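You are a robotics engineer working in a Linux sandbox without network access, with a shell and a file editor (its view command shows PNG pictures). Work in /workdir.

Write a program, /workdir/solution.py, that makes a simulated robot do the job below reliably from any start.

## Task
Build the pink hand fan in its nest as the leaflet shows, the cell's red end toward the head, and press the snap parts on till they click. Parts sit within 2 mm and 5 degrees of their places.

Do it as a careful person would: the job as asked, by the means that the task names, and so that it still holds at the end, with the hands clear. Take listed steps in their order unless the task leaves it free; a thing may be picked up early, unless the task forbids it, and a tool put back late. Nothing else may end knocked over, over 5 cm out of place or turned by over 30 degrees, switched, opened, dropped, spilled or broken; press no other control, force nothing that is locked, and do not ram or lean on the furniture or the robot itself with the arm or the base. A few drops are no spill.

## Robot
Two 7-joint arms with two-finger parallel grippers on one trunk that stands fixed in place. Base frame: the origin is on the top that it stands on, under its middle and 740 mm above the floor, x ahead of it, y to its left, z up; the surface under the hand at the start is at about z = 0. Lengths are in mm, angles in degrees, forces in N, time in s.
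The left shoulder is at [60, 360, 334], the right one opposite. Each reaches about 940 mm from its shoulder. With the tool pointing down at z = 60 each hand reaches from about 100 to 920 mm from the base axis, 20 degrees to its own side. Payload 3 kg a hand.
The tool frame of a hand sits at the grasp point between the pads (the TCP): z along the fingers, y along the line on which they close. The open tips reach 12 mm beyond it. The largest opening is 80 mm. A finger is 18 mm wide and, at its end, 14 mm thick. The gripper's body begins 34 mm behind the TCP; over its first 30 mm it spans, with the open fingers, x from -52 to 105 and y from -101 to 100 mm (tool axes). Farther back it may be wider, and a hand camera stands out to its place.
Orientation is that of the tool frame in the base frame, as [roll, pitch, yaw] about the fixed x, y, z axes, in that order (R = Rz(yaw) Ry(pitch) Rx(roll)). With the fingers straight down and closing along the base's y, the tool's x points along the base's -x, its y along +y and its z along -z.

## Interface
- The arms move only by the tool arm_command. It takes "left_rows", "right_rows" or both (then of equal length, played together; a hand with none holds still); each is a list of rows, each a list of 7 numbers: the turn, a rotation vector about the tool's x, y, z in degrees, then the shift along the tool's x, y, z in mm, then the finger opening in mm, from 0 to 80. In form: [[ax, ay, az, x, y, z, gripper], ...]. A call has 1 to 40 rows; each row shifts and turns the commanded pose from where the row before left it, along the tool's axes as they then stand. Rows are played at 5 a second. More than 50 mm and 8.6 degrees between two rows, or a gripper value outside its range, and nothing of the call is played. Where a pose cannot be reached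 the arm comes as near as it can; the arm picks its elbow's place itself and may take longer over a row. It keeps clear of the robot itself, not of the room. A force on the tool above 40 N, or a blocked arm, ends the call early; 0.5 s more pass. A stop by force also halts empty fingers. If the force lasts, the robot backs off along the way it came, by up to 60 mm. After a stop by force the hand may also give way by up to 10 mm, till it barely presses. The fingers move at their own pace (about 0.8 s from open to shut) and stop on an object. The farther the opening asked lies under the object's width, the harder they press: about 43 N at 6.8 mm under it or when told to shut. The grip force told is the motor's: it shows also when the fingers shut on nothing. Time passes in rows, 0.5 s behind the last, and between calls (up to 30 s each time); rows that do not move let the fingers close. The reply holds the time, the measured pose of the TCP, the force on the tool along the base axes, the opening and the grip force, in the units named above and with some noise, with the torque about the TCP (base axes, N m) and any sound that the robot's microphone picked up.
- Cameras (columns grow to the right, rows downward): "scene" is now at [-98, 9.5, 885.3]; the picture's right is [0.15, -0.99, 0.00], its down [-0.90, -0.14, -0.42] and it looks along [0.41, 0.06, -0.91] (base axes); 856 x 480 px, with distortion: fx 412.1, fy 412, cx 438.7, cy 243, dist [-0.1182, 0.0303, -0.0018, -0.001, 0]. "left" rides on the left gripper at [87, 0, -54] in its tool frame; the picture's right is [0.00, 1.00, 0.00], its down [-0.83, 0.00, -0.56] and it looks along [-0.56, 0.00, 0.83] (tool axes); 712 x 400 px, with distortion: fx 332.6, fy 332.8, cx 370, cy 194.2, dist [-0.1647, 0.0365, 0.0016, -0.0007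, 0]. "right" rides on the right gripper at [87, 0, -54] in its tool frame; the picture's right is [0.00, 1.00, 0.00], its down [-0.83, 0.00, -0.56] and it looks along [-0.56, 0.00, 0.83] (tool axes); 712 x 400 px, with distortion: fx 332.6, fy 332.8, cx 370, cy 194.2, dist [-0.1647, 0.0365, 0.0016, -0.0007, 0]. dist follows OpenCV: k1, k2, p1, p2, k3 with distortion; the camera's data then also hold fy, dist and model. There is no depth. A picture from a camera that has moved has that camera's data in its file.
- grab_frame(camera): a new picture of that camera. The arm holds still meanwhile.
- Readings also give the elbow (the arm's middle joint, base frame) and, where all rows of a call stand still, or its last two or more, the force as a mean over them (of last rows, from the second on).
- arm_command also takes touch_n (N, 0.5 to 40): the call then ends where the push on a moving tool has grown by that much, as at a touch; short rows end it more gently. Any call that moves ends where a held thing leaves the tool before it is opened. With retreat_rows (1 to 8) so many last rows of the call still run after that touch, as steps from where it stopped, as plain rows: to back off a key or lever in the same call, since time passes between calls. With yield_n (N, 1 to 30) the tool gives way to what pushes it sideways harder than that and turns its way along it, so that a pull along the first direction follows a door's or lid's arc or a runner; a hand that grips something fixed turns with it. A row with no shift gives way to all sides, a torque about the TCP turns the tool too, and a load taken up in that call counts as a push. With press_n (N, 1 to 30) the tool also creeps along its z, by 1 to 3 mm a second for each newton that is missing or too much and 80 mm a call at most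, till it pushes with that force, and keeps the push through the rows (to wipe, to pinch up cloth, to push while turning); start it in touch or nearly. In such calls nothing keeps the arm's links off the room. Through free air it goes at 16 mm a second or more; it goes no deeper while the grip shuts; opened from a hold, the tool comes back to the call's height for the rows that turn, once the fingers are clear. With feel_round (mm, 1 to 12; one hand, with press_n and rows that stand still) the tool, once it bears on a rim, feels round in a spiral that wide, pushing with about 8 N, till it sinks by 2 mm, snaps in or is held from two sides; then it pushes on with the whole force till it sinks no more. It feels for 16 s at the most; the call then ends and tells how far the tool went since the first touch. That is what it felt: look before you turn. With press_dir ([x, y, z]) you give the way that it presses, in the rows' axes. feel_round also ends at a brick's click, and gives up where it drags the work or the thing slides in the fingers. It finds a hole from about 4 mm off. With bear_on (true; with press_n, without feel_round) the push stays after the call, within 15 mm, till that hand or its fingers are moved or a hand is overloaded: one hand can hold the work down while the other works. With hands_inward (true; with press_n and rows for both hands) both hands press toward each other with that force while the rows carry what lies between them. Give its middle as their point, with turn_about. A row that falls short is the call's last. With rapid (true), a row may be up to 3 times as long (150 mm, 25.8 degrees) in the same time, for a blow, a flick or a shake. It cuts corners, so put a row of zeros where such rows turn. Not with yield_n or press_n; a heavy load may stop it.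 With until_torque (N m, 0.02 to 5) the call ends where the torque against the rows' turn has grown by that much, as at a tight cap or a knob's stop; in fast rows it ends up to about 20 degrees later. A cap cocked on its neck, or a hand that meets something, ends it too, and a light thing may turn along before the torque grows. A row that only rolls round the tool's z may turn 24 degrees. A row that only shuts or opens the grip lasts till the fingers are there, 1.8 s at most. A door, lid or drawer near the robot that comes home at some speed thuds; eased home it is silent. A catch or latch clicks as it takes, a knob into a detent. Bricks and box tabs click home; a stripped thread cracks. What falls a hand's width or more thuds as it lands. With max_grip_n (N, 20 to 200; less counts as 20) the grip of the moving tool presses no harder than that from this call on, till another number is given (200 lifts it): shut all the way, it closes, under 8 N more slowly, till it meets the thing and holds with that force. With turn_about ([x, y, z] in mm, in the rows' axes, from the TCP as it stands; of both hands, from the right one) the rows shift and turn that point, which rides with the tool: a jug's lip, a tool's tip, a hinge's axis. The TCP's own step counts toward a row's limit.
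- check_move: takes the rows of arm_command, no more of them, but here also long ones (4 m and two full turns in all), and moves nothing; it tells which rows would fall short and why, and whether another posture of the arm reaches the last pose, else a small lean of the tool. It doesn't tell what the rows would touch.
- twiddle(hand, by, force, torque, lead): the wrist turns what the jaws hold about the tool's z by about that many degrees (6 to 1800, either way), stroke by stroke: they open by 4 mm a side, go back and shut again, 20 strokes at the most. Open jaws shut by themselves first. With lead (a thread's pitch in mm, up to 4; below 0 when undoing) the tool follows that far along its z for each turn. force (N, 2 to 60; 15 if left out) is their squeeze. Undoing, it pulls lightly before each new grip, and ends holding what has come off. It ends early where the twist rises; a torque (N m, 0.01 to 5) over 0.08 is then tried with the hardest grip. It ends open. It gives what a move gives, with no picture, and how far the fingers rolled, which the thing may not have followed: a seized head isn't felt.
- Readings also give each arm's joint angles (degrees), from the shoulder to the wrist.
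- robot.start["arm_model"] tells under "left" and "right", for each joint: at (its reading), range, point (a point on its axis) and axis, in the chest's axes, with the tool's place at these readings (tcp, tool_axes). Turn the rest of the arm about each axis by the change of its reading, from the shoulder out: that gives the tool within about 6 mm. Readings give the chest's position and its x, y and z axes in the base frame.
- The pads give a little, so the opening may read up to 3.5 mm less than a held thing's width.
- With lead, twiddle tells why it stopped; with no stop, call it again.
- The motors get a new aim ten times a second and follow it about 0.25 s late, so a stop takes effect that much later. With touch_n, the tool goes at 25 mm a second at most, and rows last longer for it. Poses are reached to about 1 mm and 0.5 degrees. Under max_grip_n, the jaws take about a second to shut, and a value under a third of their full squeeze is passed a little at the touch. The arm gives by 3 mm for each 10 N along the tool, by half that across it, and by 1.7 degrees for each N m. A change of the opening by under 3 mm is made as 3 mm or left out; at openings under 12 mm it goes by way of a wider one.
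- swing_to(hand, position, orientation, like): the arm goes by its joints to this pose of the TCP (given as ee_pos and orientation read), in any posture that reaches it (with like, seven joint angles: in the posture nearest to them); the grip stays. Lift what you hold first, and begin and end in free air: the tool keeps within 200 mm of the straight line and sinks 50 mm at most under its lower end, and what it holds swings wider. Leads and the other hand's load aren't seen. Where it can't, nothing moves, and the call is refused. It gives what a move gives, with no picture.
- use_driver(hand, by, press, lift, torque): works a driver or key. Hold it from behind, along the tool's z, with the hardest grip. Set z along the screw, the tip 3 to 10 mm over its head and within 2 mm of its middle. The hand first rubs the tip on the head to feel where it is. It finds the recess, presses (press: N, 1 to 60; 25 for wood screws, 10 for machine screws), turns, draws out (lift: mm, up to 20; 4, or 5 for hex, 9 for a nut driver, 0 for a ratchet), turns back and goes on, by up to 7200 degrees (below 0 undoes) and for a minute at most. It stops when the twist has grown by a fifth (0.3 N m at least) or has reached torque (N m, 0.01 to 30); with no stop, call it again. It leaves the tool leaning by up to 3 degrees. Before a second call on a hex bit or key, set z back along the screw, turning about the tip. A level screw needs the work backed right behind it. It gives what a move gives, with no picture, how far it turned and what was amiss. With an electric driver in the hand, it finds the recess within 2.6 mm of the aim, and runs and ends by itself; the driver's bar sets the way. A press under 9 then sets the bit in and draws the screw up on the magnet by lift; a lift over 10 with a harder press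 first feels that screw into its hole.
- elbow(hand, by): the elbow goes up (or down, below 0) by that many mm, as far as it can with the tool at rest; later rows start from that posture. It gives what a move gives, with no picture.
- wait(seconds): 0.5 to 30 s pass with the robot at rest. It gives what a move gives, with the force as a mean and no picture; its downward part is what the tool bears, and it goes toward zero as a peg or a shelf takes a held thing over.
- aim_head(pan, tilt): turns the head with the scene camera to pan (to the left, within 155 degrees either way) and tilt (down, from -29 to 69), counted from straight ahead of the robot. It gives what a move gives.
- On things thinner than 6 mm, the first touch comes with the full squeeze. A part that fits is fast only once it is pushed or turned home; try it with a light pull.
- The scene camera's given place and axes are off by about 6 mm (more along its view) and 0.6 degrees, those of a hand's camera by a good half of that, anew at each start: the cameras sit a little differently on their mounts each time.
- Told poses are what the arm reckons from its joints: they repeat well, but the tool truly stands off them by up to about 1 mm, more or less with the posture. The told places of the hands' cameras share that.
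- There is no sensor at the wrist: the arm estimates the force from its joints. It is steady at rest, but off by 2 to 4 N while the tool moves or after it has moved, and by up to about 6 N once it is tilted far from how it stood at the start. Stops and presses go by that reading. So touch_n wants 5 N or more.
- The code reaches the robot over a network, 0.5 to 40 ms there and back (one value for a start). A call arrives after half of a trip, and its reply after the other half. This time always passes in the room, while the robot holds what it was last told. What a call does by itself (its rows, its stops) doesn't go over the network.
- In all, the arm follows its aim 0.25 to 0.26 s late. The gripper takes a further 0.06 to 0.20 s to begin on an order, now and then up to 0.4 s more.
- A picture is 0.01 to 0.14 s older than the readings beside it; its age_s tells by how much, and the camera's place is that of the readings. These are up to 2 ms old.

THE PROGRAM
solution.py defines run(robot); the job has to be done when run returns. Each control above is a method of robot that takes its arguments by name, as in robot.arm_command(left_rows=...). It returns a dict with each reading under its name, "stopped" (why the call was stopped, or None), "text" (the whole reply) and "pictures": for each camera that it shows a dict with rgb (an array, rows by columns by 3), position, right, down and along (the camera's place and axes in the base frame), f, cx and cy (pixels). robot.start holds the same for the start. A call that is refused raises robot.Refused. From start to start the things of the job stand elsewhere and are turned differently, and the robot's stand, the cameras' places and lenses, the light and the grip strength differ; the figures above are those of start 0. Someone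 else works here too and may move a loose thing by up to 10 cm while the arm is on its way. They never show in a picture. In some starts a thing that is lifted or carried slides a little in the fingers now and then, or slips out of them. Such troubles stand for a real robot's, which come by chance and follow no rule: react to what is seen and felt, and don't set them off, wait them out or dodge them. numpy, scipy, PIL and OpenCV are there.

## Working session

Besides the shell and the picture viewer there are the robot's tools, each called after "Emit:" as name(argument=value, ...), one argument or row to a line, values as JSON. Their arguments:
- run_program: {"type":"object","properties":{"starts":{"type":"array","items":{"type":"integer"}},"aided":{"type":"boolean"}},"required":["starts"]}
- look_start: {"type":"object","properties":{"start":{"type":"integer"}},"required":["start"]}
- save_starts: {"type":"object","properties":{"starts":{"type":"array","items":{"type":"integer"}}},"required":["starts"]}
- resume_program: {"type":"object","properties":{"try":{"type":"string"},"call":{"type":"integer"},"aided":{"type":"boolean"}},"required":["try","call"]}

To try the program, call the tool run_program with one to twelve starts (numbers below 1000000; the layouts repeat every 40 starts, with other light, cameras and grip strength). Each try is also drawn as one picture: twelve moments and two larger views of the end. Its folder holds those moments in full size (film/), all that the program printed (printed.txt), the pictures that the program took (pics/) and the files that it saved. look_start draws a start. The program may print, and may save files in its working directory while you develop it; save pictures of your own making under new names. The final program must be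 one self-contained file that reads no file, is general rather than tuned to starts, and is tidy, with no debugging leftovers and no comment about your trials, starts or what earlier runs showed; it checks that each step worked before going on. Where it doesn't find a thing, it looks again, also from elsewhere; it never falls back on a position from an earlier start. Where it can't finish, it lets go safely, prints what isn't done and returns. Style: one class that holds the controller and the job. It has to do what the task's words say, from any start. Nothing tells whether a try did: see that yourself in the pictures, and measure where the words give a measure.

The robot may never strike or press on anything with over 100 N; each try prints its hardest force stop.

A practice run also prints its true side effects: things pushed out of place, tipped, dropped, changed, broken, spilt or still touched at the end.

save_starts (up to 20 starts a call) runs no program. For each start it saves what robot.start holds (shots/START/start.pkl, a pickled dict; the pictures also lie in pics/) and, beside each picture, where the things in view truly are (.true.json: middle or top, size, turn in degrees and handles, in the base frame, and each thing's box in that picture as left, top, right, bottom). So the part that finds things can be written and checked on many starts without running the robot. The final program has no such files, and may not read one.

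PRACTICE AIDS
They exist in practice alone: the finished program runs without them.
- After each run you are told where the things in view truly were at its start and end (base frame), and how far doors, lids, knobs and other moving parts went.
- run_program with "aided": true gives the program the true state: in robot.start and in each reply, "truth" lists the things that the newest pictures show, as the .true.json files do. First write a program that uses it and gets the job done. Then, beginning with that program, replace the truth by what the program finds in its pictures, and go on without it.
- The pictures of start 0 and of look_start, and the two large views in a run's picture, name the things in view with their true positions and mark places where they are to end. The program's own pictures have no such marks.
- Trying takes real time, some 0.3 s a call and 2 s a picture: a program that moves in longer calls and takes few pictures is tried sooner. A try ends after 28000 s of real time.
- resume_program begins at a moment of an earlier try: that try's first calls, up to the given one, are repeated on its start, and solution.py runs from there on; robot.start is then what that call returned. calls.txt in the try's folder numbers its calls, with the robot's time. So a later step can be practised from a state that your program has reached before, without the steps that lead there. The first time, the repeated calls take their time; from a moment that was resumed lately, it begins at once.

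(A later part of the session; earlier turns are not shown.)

```bash
cd /workdir; cat dev/src/40_parts* dev/src/50_maps*
```

```text
# ---------------------------------------------------------------- the nest and the parts

PLATE = 10.0        # top of the nest's plate
NEST = [prism(oblong(-188, 68, -68, 68), 0, PLATE, "pale", "top"),
        prism(oblong(-177, -168.6, -12, 12), PLATE, 17, "dark", "top bottom"),
        *(prism(oblong(-158, -140, y, y + 9.3), PLATE, 17, "dark", "top bottom") for y in (17.7, -27)),
        *(prism(sector(48.7, 57, a - 20, a + 20), PLATE, 17, "dark", "top bottom") for a in (0, 115, -115)),
        *(prism(circle(4, x, y), PLATE, 11, "dark", "top bottom") for x in (-178, 58) for y in (58, -58))]
BLADE = np.array([(11.5, -5.9), (25.4, -11.6), (36.9, -11.5), (40.5, -4.6), (40.3, 8.7), (36.2, 13.4), (11.7, 3.5)])


def dot(outline, height, tint):
    """A flat mark or a hole in a top face."""
    return prism(outline, height, height + 0.02, tint, "top bottom")


# Each model has its origin at its underside and, where it has a direction, +x toward the fan's head.
MODELS = {
    "back shell": [prism(circle(48), 0, 14, "pink"), prism(circle(45.5), 14, 17.2, "pink", "top"),
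                   prism(oblong(-168.2, -44, -17.1, 17.1), 0, 9.7, "pink", "top bottom"),
                   prism(oblong(-92.5, -89.6, -6, 6), 9.7, 18.7, "red", "top sides")],
    "motor": [prism(circle(12), 0, 13), prism(circle(11.7), 13, 14, "pale", "top crease"), dot(circle(9.75), 14, "dark"),
              dot(circle(7.1), 14.02, "light"), prism(circle(3.55), 14.04, 18, "yellow"), prism(circle(1.5), 18, 25)],
    "clamp ring": [prism(circle(16.7), 0, 10, "black", "top crease"), dot(circle(7.75), 10, "dark")],
    "rotor": [prism(circle(12.5), 0, 14, "yellow", "top crease"),
              *(prism(BLADE, -0.5, 0.5, "yellow", "top bottom", shift(z=4.1, yaw=a) @ turn(0, 16.5))
                for a in range(38, 360, 60))],
    "front guard": [prism(circle(48.1), 0.3, 23.1, "light", "top bottom sides crease"),
                    prism(circle(13.85), 24, 32, "pale", "top crease")],
    "badge": [prism(circle(17.2), 0, 10.2, "yellow", "top crease")],
    "cell": posed(shift(z=9) @ turn(1, 90), [prism(circle(9), -32.3, 22.3, "blue"), prism(circle(9), 22.3, 31.4, "red"),
                                             prism(circle(9), 31.4, 32.5, "blue", "face")]),
    "switch board": [prism(oblong(-20, 12, -12, 12), 0, 1.6, "green", "top bottom"),
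                     prism(oblong(-6, 6, -6, 6), 1.6, 9.3, "black"), prism(circle(3), 9.3, 18.8, "light", "top sides"),
                     prism(oblong(-18, -12.4, -3, 3), 1.6, 2.6, "black", "top bottom")],
    "handle shell": [prism(oblong(-59.3, 59.3, -17.1, 17.1), 0, 17.4, "pink"), dot(circle(4.5, 40.5), 17.4, "dark")],
    "push button": [prism(circle(7.5), 0.4, 8, "light", "bottom sides"), prism(circle(7.15), 8, 9, "light", "top")],
}


def patch(colours, outline, bottom, top):
    return colours, np.array([[*corner, z] for z in (bottom, top) for corner in outline])


# What each thing looks like: patches of colour, painted in turn. A patch without a colour may have any.
LOOKS = {
    "nest": [patch("white grey black pink gold brass", oblong(-188, 68, -68, 68), 0, PLATE)],
    "cell rest": [patch("grey white", oblong(-50, 50, -45, 45), 0, 5)],
    "back shell": [patch("pink red", oblong(-168, -44, -17, 17), 0, 11), patch("pink", circle(48), 0, 18),
                   patch("pink grey black", circle(41), 17, 18)],
    "motor": [patch("", circle(12), 0, 14), patch("grey black brass white", circle(11.5), 13, 14),
              patch("grey black brass", circle(10), 13, 14), patch("", circle(7), 14, 15),
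              patch("brass gold yellow", circle(4), 14, 17)],
    "clamp ring": [patch("black", circle(17), 0, 10), patch("mat black", circle(9), 9, 10)],
    "rotor": [("yellow gold brass", body.corners) for body in MODELS["rotor"]],
    "front guard": [patch("white grey", circle(48), 0, 23), patch("white grey black", circle(44), 22, 23),
                    patch("white", circle(14), 24, 32)],
    "badge": [patch("", circle(18), 0, 10), patch("gold brass", circle(17.5), 9, 10)],
    "cell": [("blue", MODELS["cell"][0].corners), ("red pink", MODELS["cell"][1].corners),
             *(("", placed(shift(x, 0, 9) @ turn(1, 90), level(circle(9), 0))) for x in (-32.3, 32.5))],
    "switch board": [patch("green", oblong(-20, 12, -12, 12), 0, 1.6), patch("black green grey", oblong(-6, 6, -6, 6), 2, 9),
                     patch("white grey", circle(2.5), 10, 19)],
    "handle shell": [patch("pink", oblong(-59.5, 59.5, -17, 17), 0, 17)],
    "push button": [patch("white grey", circle(7.5), 0, 9), patch("white", circle(6), 8, 9)],
}
# After what turn a thing looks the same again, and in what steps it is sought.
TURNS = {"nest": (360, 10), "cell rest": (180, 10), "back shell": (360, 8), "rotor": (60, 10), "cell": (360, 15),
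         "switch board": (360, 20), "handle shell": (180, 10)}


def tent(margin):
    """The leaflet, with its origin under the middle of its lower edge."""
    return np.array([[x, y, z] for y in (-210 - margin, 210 + margin)
                     for x, z in ((-margin, 0), (193, 0), (92 - margin, 266 + margin), (104, 266 + margin))], float)


LOOKS["leaflet"] = [("", tent(0)), (" ".join(("white", "grey", "black", "pink", "gold", "brass", "yellow")),
                                    np.array([[x, y, z] for y in (-210, 210) for x, z in ((0, 0), (14, 40))], float))]
CELL_REST = [prism(oblong(-50, 50, -45, 45), 0, 5, "pale", "top"), prism(oblong(-45, 45, -30, 30), 5, 18)]


FOOT = np.r_[circle(72)[::6], [(4, 96), (4, -96), (-150, 72), (-150, -72)]]
ARM_BASE = [solid(np.r_[level(FOOT, 0), level(FOOT, 8), level(circle(58)[::5], 142), level(oblong(-140, 0, -55, 55), 100)]),
            solid(np.r_[level(circle(58)[::5], 142), level(oblong(-55, 55, -130, 130), 290),
                        level(oblong(-55, 55, -130, 130), 395)])]
ROBOT_BODY = [prism(circle(54), 0, 47), prism(oblong(-30, 68, -29, 29), 47, 93),
              prism(circle(21), 0, 860, pose=shift(z=60) @ turn(1, -6.5)),
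              *(body for side in SIDES for body in posed(shift(*SHOULDER[side][:2]), ARM_BASE))]
# The controller lets no hand but its fingers come inside these.
COLUMNS = [prism(circle(103, *SHOULDER[side][:2])[::4], 0, 400) for side in SIDES]

ANY, ACROSS, LENGTHWISE = range(0, 360, 20), (0, 180), (90, 270)


def hold(width, tips, top, x=0, yaws=ACROSS):
    """A way to hold a part: the width between the pads, how low the fingertips go, how high the part is there,
    the place along the part and the yaws of the hand."""
    return SimpleNamespace(width=width, tips=tips, top=top, x=x, yaws=yaws)


def part(seat, least, main, *spare, turns=(0,), snaps=0, thumb=(0, 0), rides=False, shy=0):
    """How a part is handled.

    seat: x and z of its place in the back shell. turns: the yaws at which it may go there.
    least: the lowest colour score worth a closer look. rides: whether it is apt to lie on other things.
    main: the hold that serves to fit it. spare: holds that only get it out of a tight spot.
    snaps: how far it stands proud of its seat before it clicks in, if it does.
    thumb: height of its top and the opening of the fingers that press on it.
    shy: how far from the fan's head it keeps while it comes down past it.
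    """
    return SimpleNamespace(seat=shift(seat[0], 0, seat[1]), least=least, main=main, spare=spare or [main], turns=turns,
                           round=len(turns) > 1, snaps=snaps, thumb=thumb, rides=rides, shy=shy)


# In the order of the leaflet.
PARTS = {
    "back shell": part((0, 0), 0.4, hold(34.3, 1.5, 9.7, -66), *(hold(34.3, 1, 9.7, x) for x in (-66, -90, -115))),
    "motor": part((0, 3), 0.5, hold(24, 6.8, 14, yaws=ANY), *(hold(24, tips, 14, yaws=ANY) for tips in (1, 5)), turns=ANY),
    "clamp ring": part((0, 9), 0.52, hold(34, 1.5, 10, yaws=ANY), hold(34, 0.5, 10, yaws=ANY),
                       turns=ANY, snaps=1.5, thumb=(10, 14)),
    "rotor": part((0, 20), 0.55, hold(25, 8.3, 14, yaws=ANY), turns=range(0, 360, 60), snaps=1.5, thumb=(14, 0)),
    "front guard": part((0, 14), 0.53, hold(28, 24.8, 32, yaws=ANY), turns=ANY, snaps=1.5, thumb=(32, 0)),
    "badge": part((0, 38), 0.68, hold(36, 2, 10, yaws=ANY), hold(36, 0.5, 10, yaws=ANY),
                  turns=ANY, snaps=1.5, thumb=(10, 0)),
    "cell": part((-126.6, 4.6), 0.42, hold(18, 6.5, 13), *(hold(18, 1.5, 13, x) for x in (0, 12, -12, 23, -23)),
                 *(hold(65, tips, 18, yaws=LENGTHWISE) for tips in (3, 11.5)), snaps=5.2, thumb=(18, 0), rides=True),
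    "switch board": part((-68, 14), 0.3, hold(12, 3, 9.3), hold(12, 2.5, 9.3, yaws=range(0, 360, 90)),
                         hold(6, 10.5, 18.8, yaws=ANY), rides=True),
    "handle shell": part((-108.5, 10.2), 0.55, hold(34, 4, 17.4),
                         *(hold(34, tips, 17.4, x) for tips in (2, 11.5) for x in (0, 25, -25, 45, -45)),
                         snaps=1.5, thumb=(17, 0), shy=2.5),
    "push button": part((-68, 28), 0.5, hold(15, 2, 9, yaws=ANY), hold(15, 0.3, 9, yaws=ANY),
                        turns=ACROSS, snaps=1.5, thumb=(9, 0)),
}
MODELS["cell rest"] = CELL_REST
HOVER = 50.0        # how far above a grip or a seat the hand stops to look


def main_grip(name, yaw):
    """The tool's pose, in a part's frame, for the hold that serves to fit it."""
    main = PARTS[name].main
    return shift(main.x, 0, main.tips, yaw) @ DOWN @ shift(z=-TIP)

# ---------------------------------------------------------------- maps of the table

CELL = 2.0                              # side of a map cell
MAP_CORNER = np.array([-160.0, -800.0])
MAP_SHAPE = (500, 940)                  # cells along x and along y
CLUTTER = 70.0                          # how tall anything is taken to be that is neither bare mat nor a known thing
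# Colours under light in which the nest's plate is 200, 200, 200.
PALETTE = {"mat": [(30, 92, 94), (18, 55, 56)], "green": [(36, 85, 48)], "pink": [(205, 155, 183), (140, 96, 118)],
           "yellow": [(220, 190, 60)], "gold": [(225, 188, 110)], "brass": [(135, 120, 90)], "white": [(205, 208, 218)],
           "grey": [(118, 124, 136)], "black": [(52, 60, 65), (24, 27, 29)], "blue": [(55, 95, 190)], "red": [(200, 55, 55)]}


def map_cells(points):
    cells = np.clip(((points[..., :2] - MAP_CORNER) / CELL).round().astype(int), 0, np.array(MAP_SHAPE) - 1)
    return cells[..., 0], cells[..., 1]


def map_points(height):
    cells = np.indices(MAP_SHAPE).transpose(1, 2, 0)
    return np.dstack([MAP_CORNER + CELL * cells, np.full(MAP_SHAPE, height)])


def footprints():
    """The map cells at the arms' bases."""
    return np.min([norm((map_points(0) - SHOULDER[side])[..., :2], axis=-1) for side in SIDES], 0) < 115


def fill(canvas, corners, value):
    """Paints the convex hull of some corners, given as columns and rows."""
    hull = cv2.convexHull((np.asarray(corners) * 16).round().astype(np.int32))
    cv2.fillConvexPoly(canvas, hull, value, cv2.LINE_8, 4)


def top_view(view, points):
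    """The colours that a view shows at some points, and which of them it sees."""
    free = np.ones(view.rgb.shape[:2], np.uint8)
    for body in view.covers:
        fill(free, project(view, body.corners), 0)
    points = placed(inv(view.pose), points)
    seen = in_sight(view, points, 1)
    pixels = project(view, np.where(seen[..., None], points, (0, 0, 1))).astype(np.float32)
    return cv2.remap(view.rgb, pixels, None, cv2.INTER_LINEAR), seen & (cv2.remap(free, pixels, None, 0) > 0)


def is_mat(colours):
    red, green, blue = np.moveaxis(colours, -1, 0)
    return (red < 0.68 * green) & (blue > 0.66 * green) & (blue < 1.2 * green)


def colour_shares(colours):
    """For each colour of the palette, how well each pixel goes with it."""
    def features(rgb):
        red, green, blue = np.moveaxis(np.log(np.asarray(rgb, np.float32) + 10), -1, 0)
        return np.stack([red - green, blue - green, 0.35 * green], -1)

    pixels = features(colours)
    likes = [sum(np.exp(-((pixels - shade) ** 2).sum(-1) / 0.03) for shade in features(shades)) + 1e-12
             for shades in PALETTE.values()]
    return dict(zip(PALETTE, likes / np.sum(likes, 0)))


def stencils(look, pose, camera, half):
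    """Masks, by colour, of a thing as a camera sees it against the table, and a mask of its surroundings."""
    labels, names = np.zeros((4 * half + 2, 4 * half + 2), np.uint8), [None]
    for colours, corners in look:
        points = placed(pose, corners)
        points = camera + (points - camera) * ((camera[2] - pose[2, 3]) / (camera[2] - points[:, 2:]))
        names += [colours] * (colours not in names)
        fill(labels, (points - pose[:3, 3])[:, 1::-1] * 2 / CELL + 2 * half + 0.5, names.index(colours))
    away = cv2.distanceTransform((labels == 0).astype(np.uint8), cv2.DIST_L2, 3) * CELL / 2
    masks = [(name, labels == i) for i, name in enumerate(names) if name] + [(None, (away > 3) & (away < 10))]
    return [(name, cv2.resize(mask.astype(np.float32), None, fx=0.5, fy=0.5, interpolation=cv2.INTER_AREA))
            for name, mask in masks if mask.any()]


def match(view, look, near, radius, yaws, count=1):
    """The best scores and poses for a thing's colours within a square round a point."""
    reach = max(norm(corners[:, :2], axis=1).max() + 1.5 * corners[:, 2].max() for _, corners in look)
    half, span = int((1.15 * reach + 12) / CELL), int(radius / CELL)
    offsets = CELL * (np.indices((2 * (span + half) + 1,) * 2).transpose(1, 2, 0) - span - half)
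    colours, seen = top_view(view, near + np.dstack([offsets, 0 * offsets[..., 0]]))
    shares = colour_shares(colours)
    maps = {name: sum(shares[colour] for colour in name.split()) for name, _ in look if name}
    main = next(iter(maps))
    other = (0.4 if {"grey", "black"} & set(main.split()) else 0.85) * (1 - maps[main])
    maps[None] = np.maximum(shares["mat"] + 0.7 * shares["green"], other)
    maps = {name: np.where(seen, values, 0.25).astype(np.float32) for name, values in maps.items()}
    scores = []
    for yaw in yaws:
        masks = stencils(look, shift(*near, yaw), view.pose[:3, 3], half)
        agree = [cv2.matchTemplate(maps[name], mask / mask.sum(), cv2.TM_CCORR) for name, mask in masks]
        weights = [mask.sum() ** 0.3 for _, mask in masks[:-1]]
        scores.append(np.exp(np.average(np.log(np.maximum(agree[:-1], 0.02)), 0, weights)) * agree[-1])
    best, found = np.max(scores, 0), []
    for _ in range(count):
        row, column = np.unravel_index(best.argmax(), best.shape)
        yaw = yaws[np.argmax([score[row, column] for score in scores])]
        found.append((best[row, column], shift(*near + CELL * np.array([row - span, column - span, 0]), yaw)))
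        cv2.circle(best, (int(column), int(row)), int(max(20, 0.6 * reach) / CELL), 0, -1)
    return found


def spot(view, name, near, radius, count=3):
    """Likely places of a thing in a view, best first, each as a score and a pose."""
    period, step = TURNS.get(name, (1, 1))
    found = []
    for _, pose in match(view, LOOKS[name], np.asarray(near, float), radius, np.arange(0, period, step), count):
        yaws = yaw_of(pose) + (step * np.arange(-2, 3) / 3 if period > 1 else np.zeros(1))
        found += match(view, LOOKS[name], pose[:3, 3], 16, yaws)
    return sorted(found, key=lambda item: -item[0])


def silhouette(view, bodies, margin):
    """The map cells that some bodies hide from a view, with a margin round them."""
    hidden, camera = np.zeros(MAP_SHAPE, np.uint8), view.pose[:3, 3]
    for body in bodies:
        shadow = camera + (body.corners - camera) * (camera[2] / np.maximum(camera[2] - body.corners[:, 2:], 20))
        fill(hidden, (np.r_[shadow, body.corners][:, :2] - MAP_CORNER)[:, ::-1] / CELL, 1)
    return cv2.dilate(hidden, cv2.getStructuringElement(cv2.MORPH_ELLIPSE, (2 * int(margin / CELL) + 1,) * 2)) > 0
```

```bash
cd /workdir; cat dev/src/60_class* dev/src/70_calib*
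```

```text
# ---------------------------------------------------------------- the controller and the job

class FanBuilder:
    """Drives the two arms and builds the fan."""

    def __init__(self, robot):
        self.robot = robot
        self.state = dict(robot.start)
        self.opening = {side: 80.0 for side in SIDES}
        self.aim = {}               # where a hand is commanded to be, as far as that is known
        self.trail = {side: [] for side in SIDES}   # postures that each arm has swung from
        self.bumps = 0
        self.mount = {side: inv(self.tool(side)) @ told_pose(robot.start["pictures"][side]) for side in SIDES}
        self.mount["scene"] = np.eye(4)
        self.gains = {camera: np.ones(3) for camera in self.mount}
        self.nest = None            # pose of the nest
        self.nest_for = {}          # pose of the nest as each arm with a calibrated camera reckons it
        self.fan = shift(z=PLATE)   # pose of the back shell in the nest
        self.room = ROBOT_BODY      # bodies that stay where they are
        self.leaflet = None
        self.flat = footprints()    # map cells on which nothing unknown stands
        self.clutter = None         # distance from each map cell to anything that is not known to be flat
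        self.places = {}            # pose of each part that lies loose
        self.misled = []            # names and places that did not stand a closer look
        self.built = []             # names of the parts that sit in the fan
        self.barred = []            # sides and tool poses of grips that did not work
        self.clicked = False
        self.held = None            # side, name and pose in the tool of the part in a hand

    # ------------------------------------------------------------ readings and short moves

    def call(self, control, **arguments):
        reply = getattr(self.robot, control)(**arguments)
        self.state.update(reply)
        if control not in ("wait", "grab_frame"):
            self.aim = {}
        self.clicked |= any(word in str(reply.get("heard")) for word in ("snap", "click"))
        return reply

    def tool(self, side):
        rotation = Rotation.from_euler("xyz", self.state[side + "_orientation"], degrees=True)
        return pose_of(self.state[side + "_ee_pos"], rotation.as_matrix())

    def joints(self, side):
        return np.array(self.state[side + "_joint angles"], float)

    def force(self, side):
        return np.array(self.state[side + "_force"], float)

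    def rows_to(self, side, goal, step):
        """Rows that lead straight to a goal, step mm at a time."""
        way = inv(self.aim.get(side, self.tool(side))) @ goal
        rotation = turn_vector(way)
        count = int(np.clip(np.ceil(max(norm(way[:3, 3]) / step, norm(rotation) / 6)), 1, 38))
        return [[*(rotation / count).tolist(), *(way[:3, 3] @ nudge(np.r_[0, 0, 0, rotation * i / count])[:3, :3]
                                                 / count).tolist(), self.opening[side]] for i in range(count)]

    def glide(self, side, goal, step=20.0, **options):
        """Moves a hand in a straight line and tells whether it got there."""
        for _ in range(3):
            reply = self.call("arm_command", **{side + "_rows": self.rows_to(side, goal, step)}, **options)
            if options or "left the tool" not in str(reply["stopped"]):
                break
        miss = inv(goal) @ self.tool(side)
        if not reply["stopped"] and norm(miss[:3, 3]) < 2:
            self.aim[side] = goal @ nudge(0.35 * np.r_[miss[:3, 3], turn_vector(miss)])
        return not reply["stopped"] and norm(miss[:3, 3]) < 4

    def can_glide(self, side, goal):
        return "fall short" not in self.robot.check_move(**{side + "_rows": self.rows_to(side, goal, 20.0)})["text"]

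    def set_fingers(self, side, opening):
        self.opening[side] = float(opening)
        return self.call("arm_command", **{side + "_rows": [[0, 0, 0, 0, 0, 0, self.opening[side]]]})

    # ------------------------------------------------------------ long moves

    def tool_balls(self, side):
        """The hand, its fingers and what it holds, as balls in the tool frame."""
        if not self.held or self.held.side != side:
            return np.r_[HAND_BALLS, finger_balls(self.opening[side])]
        corners = np.concatenate([body.corners[::3] for body in posed(self.held.pose, MODELS[self.held.name])])
        fingers = finger_balls(self.state[side + "_grip_width"])
        return np.r_[HAND_BALLS, fingers, np.c_[corners, np.ones(len(corners))]]

    def obstacles(self, without=None):
        return self.room + self.known_bodies(without)

    def known_bodies(self, without=None):
        """The nest, the fan as far as it is built, and the loose things."""
        bodies = posed(self.nest, self.station()) if self.nest is not None else []
        return bodies + [body for name, pose in self.places.items() if name != without
                         for body in posed(pose, MODELS[name])]

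    def station(self):
        """The nest and what is built in it, in the nest's frame."""
        return NEST + [body for name in self.built for body in posed(self.fan @ PARTS[name].seat, MODELS[name])]

    def gaps(self, centres, radii, bodies):
        """The gap from each ball to the bodies and to what stands, unknown, on the table."""
        gap = clearance(centres, radii, bodies)
        if self.clutter is not None:
            row, column = map_cells(centres)
            gap = np.minimum(gap, np.hypot(self.clutter[row, column], np.maximum(centres[..., 2] - CLUTTER, 0)) - radii)
        return gap

    def posture_for(self, side, poses, bodies, in_tool):
        """The easiest clear posture for the first pose from which rows reach the others, and its cost."""
        found = postures(side, poses[0], 3)
        cost = strain(found) + 0.15 * np.abs(found - self.joints(side)).sum(1)
        for pose in poses[1:]:
            others = postures(side, pose, 3)
            if not len(found) or not len(others):
                return None, np.inf
            apart = cdist(found, others, w=(0.2, 1, 0.2, 1, 1, 1, 1))
            cost += np.where(apart.min(1) < 35, 0.5 * strain(others[apart.argmin(1)]), np.inf)
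        order = np.argsort(cost)[:40]
        centres, radii = arm_balls(side, found[order], in_tool)
        clear = (self.gaps(centres, radii, bodies) > 8) & (clearance(centres, radii, COLUMNS) > 3)
        clear = (clear & ((centres[..., 2] - radii > 50) | (radii < 60))).all(1)
        order = order[clear & np.isfinite(cost[order])]
        return (found[order[0]], cost[order[0]]) if len(order) else (None, np.inf)

    def swing_is_clear(self, side, start, goal, bodies, in_tool):
        """Whether the joints can go evenly from one posture to another without the arm meeting anything."""
        share = np.linspace(0, 1, 5 + int(np.abs(goal - start).max() / 2.5))[:, None]
        path = start + share * (goal - start)
        tcp, axes = link_frames(side, path)[7]
        if norm(tcp - tcp[0] - share * (tcp[-1] - tcp[0]), axis=1).max() > 170:
            return False
        if tcp[:, 2].min() < min(tcp[0, 2], tcp[-1, 2]) - 35 or (self.held and axes[:, 2, 2].max() > -0.6):
            return False
        centres, radii = arm_balls(side, path, in_tool)
        gap = np.minimum(self.gaps(centres, radii, bodies), centres[..., 2] - radii)
        near_ends = np.minimum(*(gap[end] + 0.1 * norm(tcp - tcp[end], axis=1)[:, None] for end in (0, -1))) - 3
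        return (gap > np.maximum(np.minimum(near_ends, 6), np.minimum(near_ends.min(1)[:, None], 18))).all()

    def route(self, side, goal, refused):
        """The quickest row of clear swings to a posture, or None."""
        start, bodies, in_tool = self.joints(side), self.obstacles() + COLUMNS, self.tool_balls(side)
        stations = way_stations(side, start, goal)
        stations = stations[self.gaps(*arm_balls(side, stations, in_tool), bodies).min(1) > 18]
        nodes = np.array([start, goal, *stations, *self.trail[side][-12:]])
        cost = 40 + cdist(nodes, nodes)
        if self.held:
            cost += 0.5 * link_frames(side, nodes)[7][0][:, 2]
        for first, second in refused:
            cost[np.ix_(norm(nodes - first, axis=1) < 8, norm(nodes - second, axis=1) < 8)] = np.inf
        checked = set()
        for _ in range(800):
            before = dijkstra(cost, indices=0, return_predecessors=True)[1]
            if before[1] < 0:
                break
            path = [1]
            while path[0]:
                path.insert(0, before[path[0]])
            for leg in zip(path, path[1:]):
                if leg not in checked and not self.swing_is_clear(side, *nodes[list(leg)], bodies, in_tool):
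                    cost[leg] = np.inf
                    break
                checked.add(leg)
            else:
                return nodes[path[1:]]
        return None

    def swing(self, side, goal):
        """Swings an arm to a posture, in shorter legs where the controller finds no way for a long one.

        Returns the last reply, or None where even a short leg is refused.
        """
        pose = tool_at(side, goal)
        angles = Rotation.from_matrix(pose[:3, :3]).as_euler("xyz", degrees=True)
        try:
            return self.call("swing_to", hand=side, position=pose[:3, 3].tolist(), orientation=angles.tolist(),
                             like=goal.tolist())
        except self.robot.Refused:
            start = self.joints(side)
        if norm(np.r_[goal[0] + goal[2] - start[0] - start[2], (goal - start)[[1, 3, 4, 5, 6]]]) < 20:
            return None
        reply = self.swing(side, (start + goal) / 2)
        moved = norm(self.joints(side) - start) > 3
        return reply if reply is None or reply["stopped"] else self.swing(side, goal) if moved else None

    def travel(self, side, goal):
        """Takes an arm to a posture and tells whether it got there."""
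        refused = []
        for _ in range(5):
            hopeless = sum(np.array_equal(station, goal) for _, station in refused) > 1
            path = None if hopeless else self.route(side, goal, refused)
            if path is None:
                return False
            for station in path:
                self.trail[side].append(self.joints(side))
                reply = self.swing(side, station)
                if reply is None:
                    refused.append((self.joints(side), station))
                    break
                if reply["stopped"]:
                    if "left the tool" not in reply["stopped"]:
                        return self.back_off(side)
                    if self.held:
                        self.note_loose()
                        return False
                    break
            else:
                return True
        return False

    def back_off(self, side):
        """Takes an arm that has met something back the way it came, and gives up the job if that happens again."""
        self.bumps += 1
        self.swing(side, self.trail[side][-1])
        if self.bumps == 2:
            raise RuntimeError("the arms keep meeting something that the cameras did not show")
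        return False

    def park(self, side):
        """Folds an arm up, out of the other's way and out of the scene camera's view."""
        return np.abs(self.joints(side) - PARKED).max() < 12 or self.travel(side, PARKED)

    def take_turn(self, side):
        """Parks the other arm."""
        if not self.park(SIDES[1 - SIDES.index(side)]):
            raise RuntimeError("an arm finds no way to its parking place")
        return True

    # ------------------------------------------------------------ pictures

    def snap(self, camera):
        """Takes a picture and returns it as a view."""
        if camera in SIDES:
            self.call("wait", seconds=0.5)
        return self.view_of(camera, self.call("grab_frame", camera=camera)["pictures"][camera])

    def view_of(self, camera, picture):
        """A picture in even colours, with its camera's pose and lens and with the bodies that cover part of it."""
        rgb = (picture["rgb"] * self.gains[camera]).astype(np.float32)
        mat = rgb[::4, ::4][is_mat(rgb[::4, ::4])]
        if len(mat) > 500:
            rgb *= np.float32(PALETTE["mat"][0][1] / np.median(mat[:, 1]))
        carrier = self.tool(camera) if camera in SIDES else told_pose(picture)
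        view = SimpleNamespace(camera=camera, pose=carrier @ self.mount[camera], rgb=rgb,
                               focal=np.array([picture["f"], picture["fy"]]), dist=picture["dist"],
                               centre=np.array([picture["cx"], picture["cy"]]), covers=[])
        if camera in SIDES:
            view.covers = posed(inv(self.mount[camera]), finger_bodies(self.state[camera + "_grip_width"]))
        return view

class FanBuilder(FanBuilder):  #JOIN
    def is_hidden(self, point, tool):
        """Whether something in the room stands between a point and the camera of a hand at this pose."""
        return clearance(np.linspace(placed(tool, EYE), point, 30), 3.0, self.room).min() < 0

    def view_from(self, side, point, distance, yaws):
        """Aims a hand's camera at a point from the easiest of some directions and returns its view, or None."""
        bodies, in_tool, options = self.obstacles(), self.tool_balls(side), []
        for yaw in yaws:
            tool = shift(*point, yaw) @ DOWN @ shift(*-(EYE + distance * GAZE))
            posture, cost = self.posture_for(side, [tool], bodies, in_tool)
            options.append((posture, cost - 30 * (yaw == yaws[0]) + 500 * self.is_hidden(point, tool)))
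        for posture, _ in sorted(options, key=lambda option: option[1])[:3]:
            if posture is not None and self.take_turn(side) and self.travel(side, posture):
                return self.snap(side)
        return None

    def find_nest(self, view, near, radius):
        """The pose of the nest in a view, or None. Its plate sets the camera's white balance."""
        fits = [fit_pose([view], self.station(), pose @ flip, [5, 5, 5, 0.1, 0.1, 3], (8, 5, 3, 2.5))
                for _, pose in spot(view, "nest", near, radius, 2)
                for flip in (np.eye(4), shift(-120, yaw=180))]
        fit = max(fits, key=lambda fit: fit.count)
        if fit.share < 0.4 or fit.count < 100:
            return None
        spots = np.array([[(x, y, PLATE) for x in range(-170, 50, 6) for y in (-60, -52, -44, -36, 36, 60)]])
        colours, seen = top_view(view, placed(fit.pose, spots))
        plate = np.median(colours[seen], 0)
        self.gains[view.camera] = self.gains[view.camera] * plate[1] / plate
        return fit.pose

    def find_room(self, view):
        """Places the leaflet, the next station's leaflet, and a wall at the mat's far edge and at its left one."""
        yaws = yaw_of(self.nest) + np.arange(-9, 10, 3)
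        self.leaflet = match(view, LOOKS["leaflet"], placed(self.nest, (140, 0, 0)), 100, yaws)[0][1]
        colours, seen = top_view(view, map_points(0))
        mat = cv2.erode((is_mat(colours) & seen).astype(np.uint8), np.ones((9, 9))) > 0
        far, left = placed(inv(self.nest), map_points(0)[mat]).max(0)[:2]
        walls = [prism(oblong(far, 2000, -2000, 2000), 0, 1500), prism(oblong(-2000, 2000, left, 2000), 0, 1500)]
        leaflets = posed(self.leaflet, [solid(tent(5))]) + posed(self.nest @ shift(100, -900), [solid(tent(25))])
        self.room = ROBOT_BODY + posed(self.nest, walls) + leaflets

    def get_bearings(self):
        """Finds the nest and the room with the scene camera, which looks round if it must."""
        view, (pan, tilt) = self.view_of("scene", self.robot.start["pictures"]["scene"]), (0, 60)
        for aside in (0, 25, -25, 50, -50, None):
            pose = self.find_nest(view, (380, 150, 0), 420)
            if pose is not None:
                self.nest = shift(*pose[:2, 3], 0, yaw_of(pose))
                self.find_room(view)
                return self.carve(view)
            if aside is not None:
                for side in SIDES:
                    self.glide(side, shift(-30, 0, 50) @ self.tool(side))
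                self.call("aim_head", pan=pan + aside, tilt=tilt)
                view = self.snap("scene")
        raise RuntimeError("the nest was not found")

    def rise(self, side):
        """Lifts a hand above the leaflet's top edge; fingers that are close to its sheet first follow its slope."""
        fingers = finger_balls(self.opening[side])
        if clearance(placed(self.tool(side), fingers[:, :3]), fingers[:, 3], posed(self.leaflet, [solid(tent(0))])).min() < 35:
            self.glide(side, shift(*self.leaflet[:3, :3] @ (14, 0, 40)) @ self.tool(side), 5, touch_n=7)
        if self.tool(side)[2, 3] < 320:
            self.glide(side, shift(z=330 - self.tool(side)[2, 3]) @ self.tool(side))

    def calibrate(self, side):
        """Finds how a hand's camera sits on its mount from views of the nest from several sides."""
        nest, views = self.nest, []
        for x, distance, yaws in ((-55, 250, (0, 30, -30)), (10, 165, (-90, -60, -30)), (-130, 165, (-90, -60, -120)),
                                  (-130, 165, (90, 60, 120)), (10, 165, (90, 60, 30))):
            view = self.view_from(side, placed(nest, (x, 0, PLATE)), distance, yaws)
            if view and not views:
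                seen = self.find_nest(view, nest[:3, 3], 50)
                nest = nest if seen is None else shift(*seen[:2, 3], 0, yaw_of(nest))
            views += [view] if view else []
        if len(views) < 3:
            return
        cameras = [inv(view.pose) @ nest for view in views]

        def poses_for(numbers):
            return [inv(nudge(numbers[:6])) @ camera @ nudge(numbers[6:12]) @ shift(*offset)
                    for camera, offset in zip(cameras, numbers[12:].reshape(-1, 3))]

        spread = np.r_[5, 5, 5, 0.5, 0.5, 0.5, 8, 8, 0.02, 0.01, 0.01, 2, np.full(3 * len(views), 0.06)]
        numbers, share, _ = fit_edges(views, NEST, poses_for, spread, (24, 16, 10, 6, 4, 3, 2.5, 2.5))
        if share > 0.5:
            self.mount[side] = self.mount[side] @ nudge(numbers[:6])
            self.nest = self.nest_for[side] = nest @ nudge(numbers[6:12])

    # ------------------------------------------------------------ finding the parts

    def carve(self, view):
        """Adds what a view shows of bare mat and known things to the map of where nothing unknown stands."""
        points = map_points(0)
        colours, seen = top_view(view, points)
        if view.camera in SIDES:
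            seen &= norm(points - view.pose[:3, 3], axis=-1) < 3 * view.pose[2, 3]
        self.flat |= seen & (is_mat(colours) | silhouette(view, self.known_bodies(), 12))
        unknown = cv2.morphologyEx((~self.flat).astype(np.uint8), cv2.MORPH_OPEN, np.ones((5, 5)))
        self.clutter = CELL * cv2.distanceTransform(1 - unknown, cv2.DIST_L2, 5)

    def note_parts(self, view, names, near, radius):
        """Enters the things that a view shows by their colours."""
        view = SimpleNamespace(**vars(view))
        leaflet = posed(inv(view.pose) @ self.leaflet, [solid(tent(8))])
        view.covers = view.covers + leaflet * bool((leaflet[0].corners[:, 2] > 0.5 * norm(leaflet[0].corners, axis=1)).all())
        for name in names:
            taken = [] if name in PARTS and PARTS[name].rides else self.known_bodies()
            centre = np.concatenate([body.corners for body in MODELS[name]]).mean(0) * (1, 1, 0) + (0, 0, 2)
            options = [(score * 0.6 ** sum(other == name and norm(place - pose[:3, 3]) < 25 for other, place in self.misled),
                        pose) for score, pose in spot(view, name, near, radius)
                       if clearance(placed(pose, centre)[None], 0.0, taken + self.room)[0] > 0]
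            score, pose = max(options, key=lambda option: option[0], default=(0, None))
            if score > (PARTS[name].least if name in PARTS else 0.6):
                self.places[name] = pose

    def survey(self):
        """Looks over the table with both arms parked, and starts a new list and map of what lies on it."""
        for side in SIDES:
            self.park(side)
        view = self.snap("scene")
        seen = self.find_nest(view, self.nest[:3, 3], 50)
        if seen is not None and self.nest_for:
            self.mount["scene"] = self.mount["scene"] @ inv(view.pose) @ self.nest @ inv(seen) @ view.pose
        view = self.view_of("scene", self.state["pictures"]["scene"])
        self.find_room(view)
        self.places, self.flat = {}, footprints()
        wanted = ["back shell", "front guard", "rotor", "badge", "handle shell", "cell rest", "clamp ring", "motor",
                  "push button", "cell", "switch board"]
        self.note_parts(view, [name for name in wanted if name not in self.built], placed(self.nest, (-110, 0, 0)), 520)
        self.carve(view)

    def search(self, name):
        """Looks for a part that is not on the list: with the scene camera, then from above with the hands."""
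        self.survey()
        spots = [placed(self.nest, (x, y, 0)) for x in (-330, -130, 60) for y in (-400, -150, 150, 400)]
        while name not in self.places and spots:
            hidden = map_points(0)[~self.flat][::20]
            point = spots.pop(int(np.argmax([(norm(hidden - point, axis=1) < 130).sum() for point in spots])))
            for side in sorted(self.nest_for, key=lambda side: abs(norm((point - SHOULDER[side])[:2]) - 450)):
                view = self.view_from(side, point, 300, range(0, 360, 45))
                if view:
                    missing = [other for other in PARTS if other not in self.places and other not in self.built]
                    self.note_parts(view, missing, point, 260)
                    self.carve(view)
                    break
        if name not in self.places and any(other == name for other, _ in self.misled):
            self.misled = [entry for entry in self.misled if entry[0] != name]
            self.survey()
        return name in self.places

    def fit_part(self, view, name, guess):
        """Fits a part's edges from a rough pose: flat on the mat or, where that suits them better, raised or leaning."""
        model, yaw = MODELS[name], 6 if name in TURNS else 0.01
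        guesses = [guess] + [guess @ shift(yaw=180)] * (name in ("handle shell", "switch board"))
        flat = max((fit_pose([view], model, shift(*start[:2, 3], 0, yaw_of(start)), [5, 5, 0.02, 0.01, 0.01, yaw],
                             (*first, 5, 3, 2.5)) for start in guesses for first in ((8,), (20, 12, 8))),
                   key=lambda fit: fit.count)
        if flat.share > 0.75 and not PARTS[name].rides:
            return flat
        toward = (view.pose[:3, 3] - guess[:3, 3]) / view.pose[2, 3]
        leans = [np.eye(4), turn(1, 18), turn(1, -18)] + [turn(0, 18), turn(0, -18)] * (name != "cell")
        spread = [5, 5, 5, 0.01 if name == "cell" else 10, 10, yaw]
        free = max((fit_pose([view], model, shift(*toward * rise) @ start @ lean, spread, (12, 8, 5, 3, 2.5, 2.5))
                    for start in (flat.pose, *guesses) for rise in (0, 10) for lean in leans), key=lambda fit: fit.count)
        askew = free.pose[2, 3] > 3 or tilt_of(free.pose) > 6
        return free if askew and free.count > 1.1 * flat.count else flat

    def examine(self, view, name):
        """Measures a part, and the things round it, in a hand's view. A part that isn't there leaves the list.

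        Tells whether the measure is sure: a good fit, or one that bears out what was believed.
        """
        believed, sure = self.places.pop(name), False
        for other, pose in self.places.items():
            if tilt_of(pose) < 1 and in_sight(view, placed(inv(view.pose), pose[:3, 3]), 20):
                fit = fit_pose([view], MODELS[other], pose, [4, 4, 0.02, 0.01, 0.01, 3 if other in TURNS else 0.01])
                if fit.share > 0.6 and fit.count > 25:
                    self.places[other] = fit.pose
        for score, guess in spot(view, name, believed[:3, 3] * (1, 1, 0), 130, 2):
            fit = self.fit_part(view, name, guess) if score > 0.6 * PARTS[name].least else None
            if fit and fit.share > 0.5 and fit.count > 20:
                self.places[name], change = fit.pose, inv(believed) @ fit.pose
                turned = abs(wrapped(yaw_of(change), 360 if name == "handle shell" else TURNS.get(name, (1,))[0]))
                sure = fit.share > 0.7 or (norm(change[:3, 3]) < 3 and max(turned, tilt_of(change)) < 6)
                break
        else:
            self.misled.append((name, believed[:3, 3]))
        self.carve(view)
        return sure
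```

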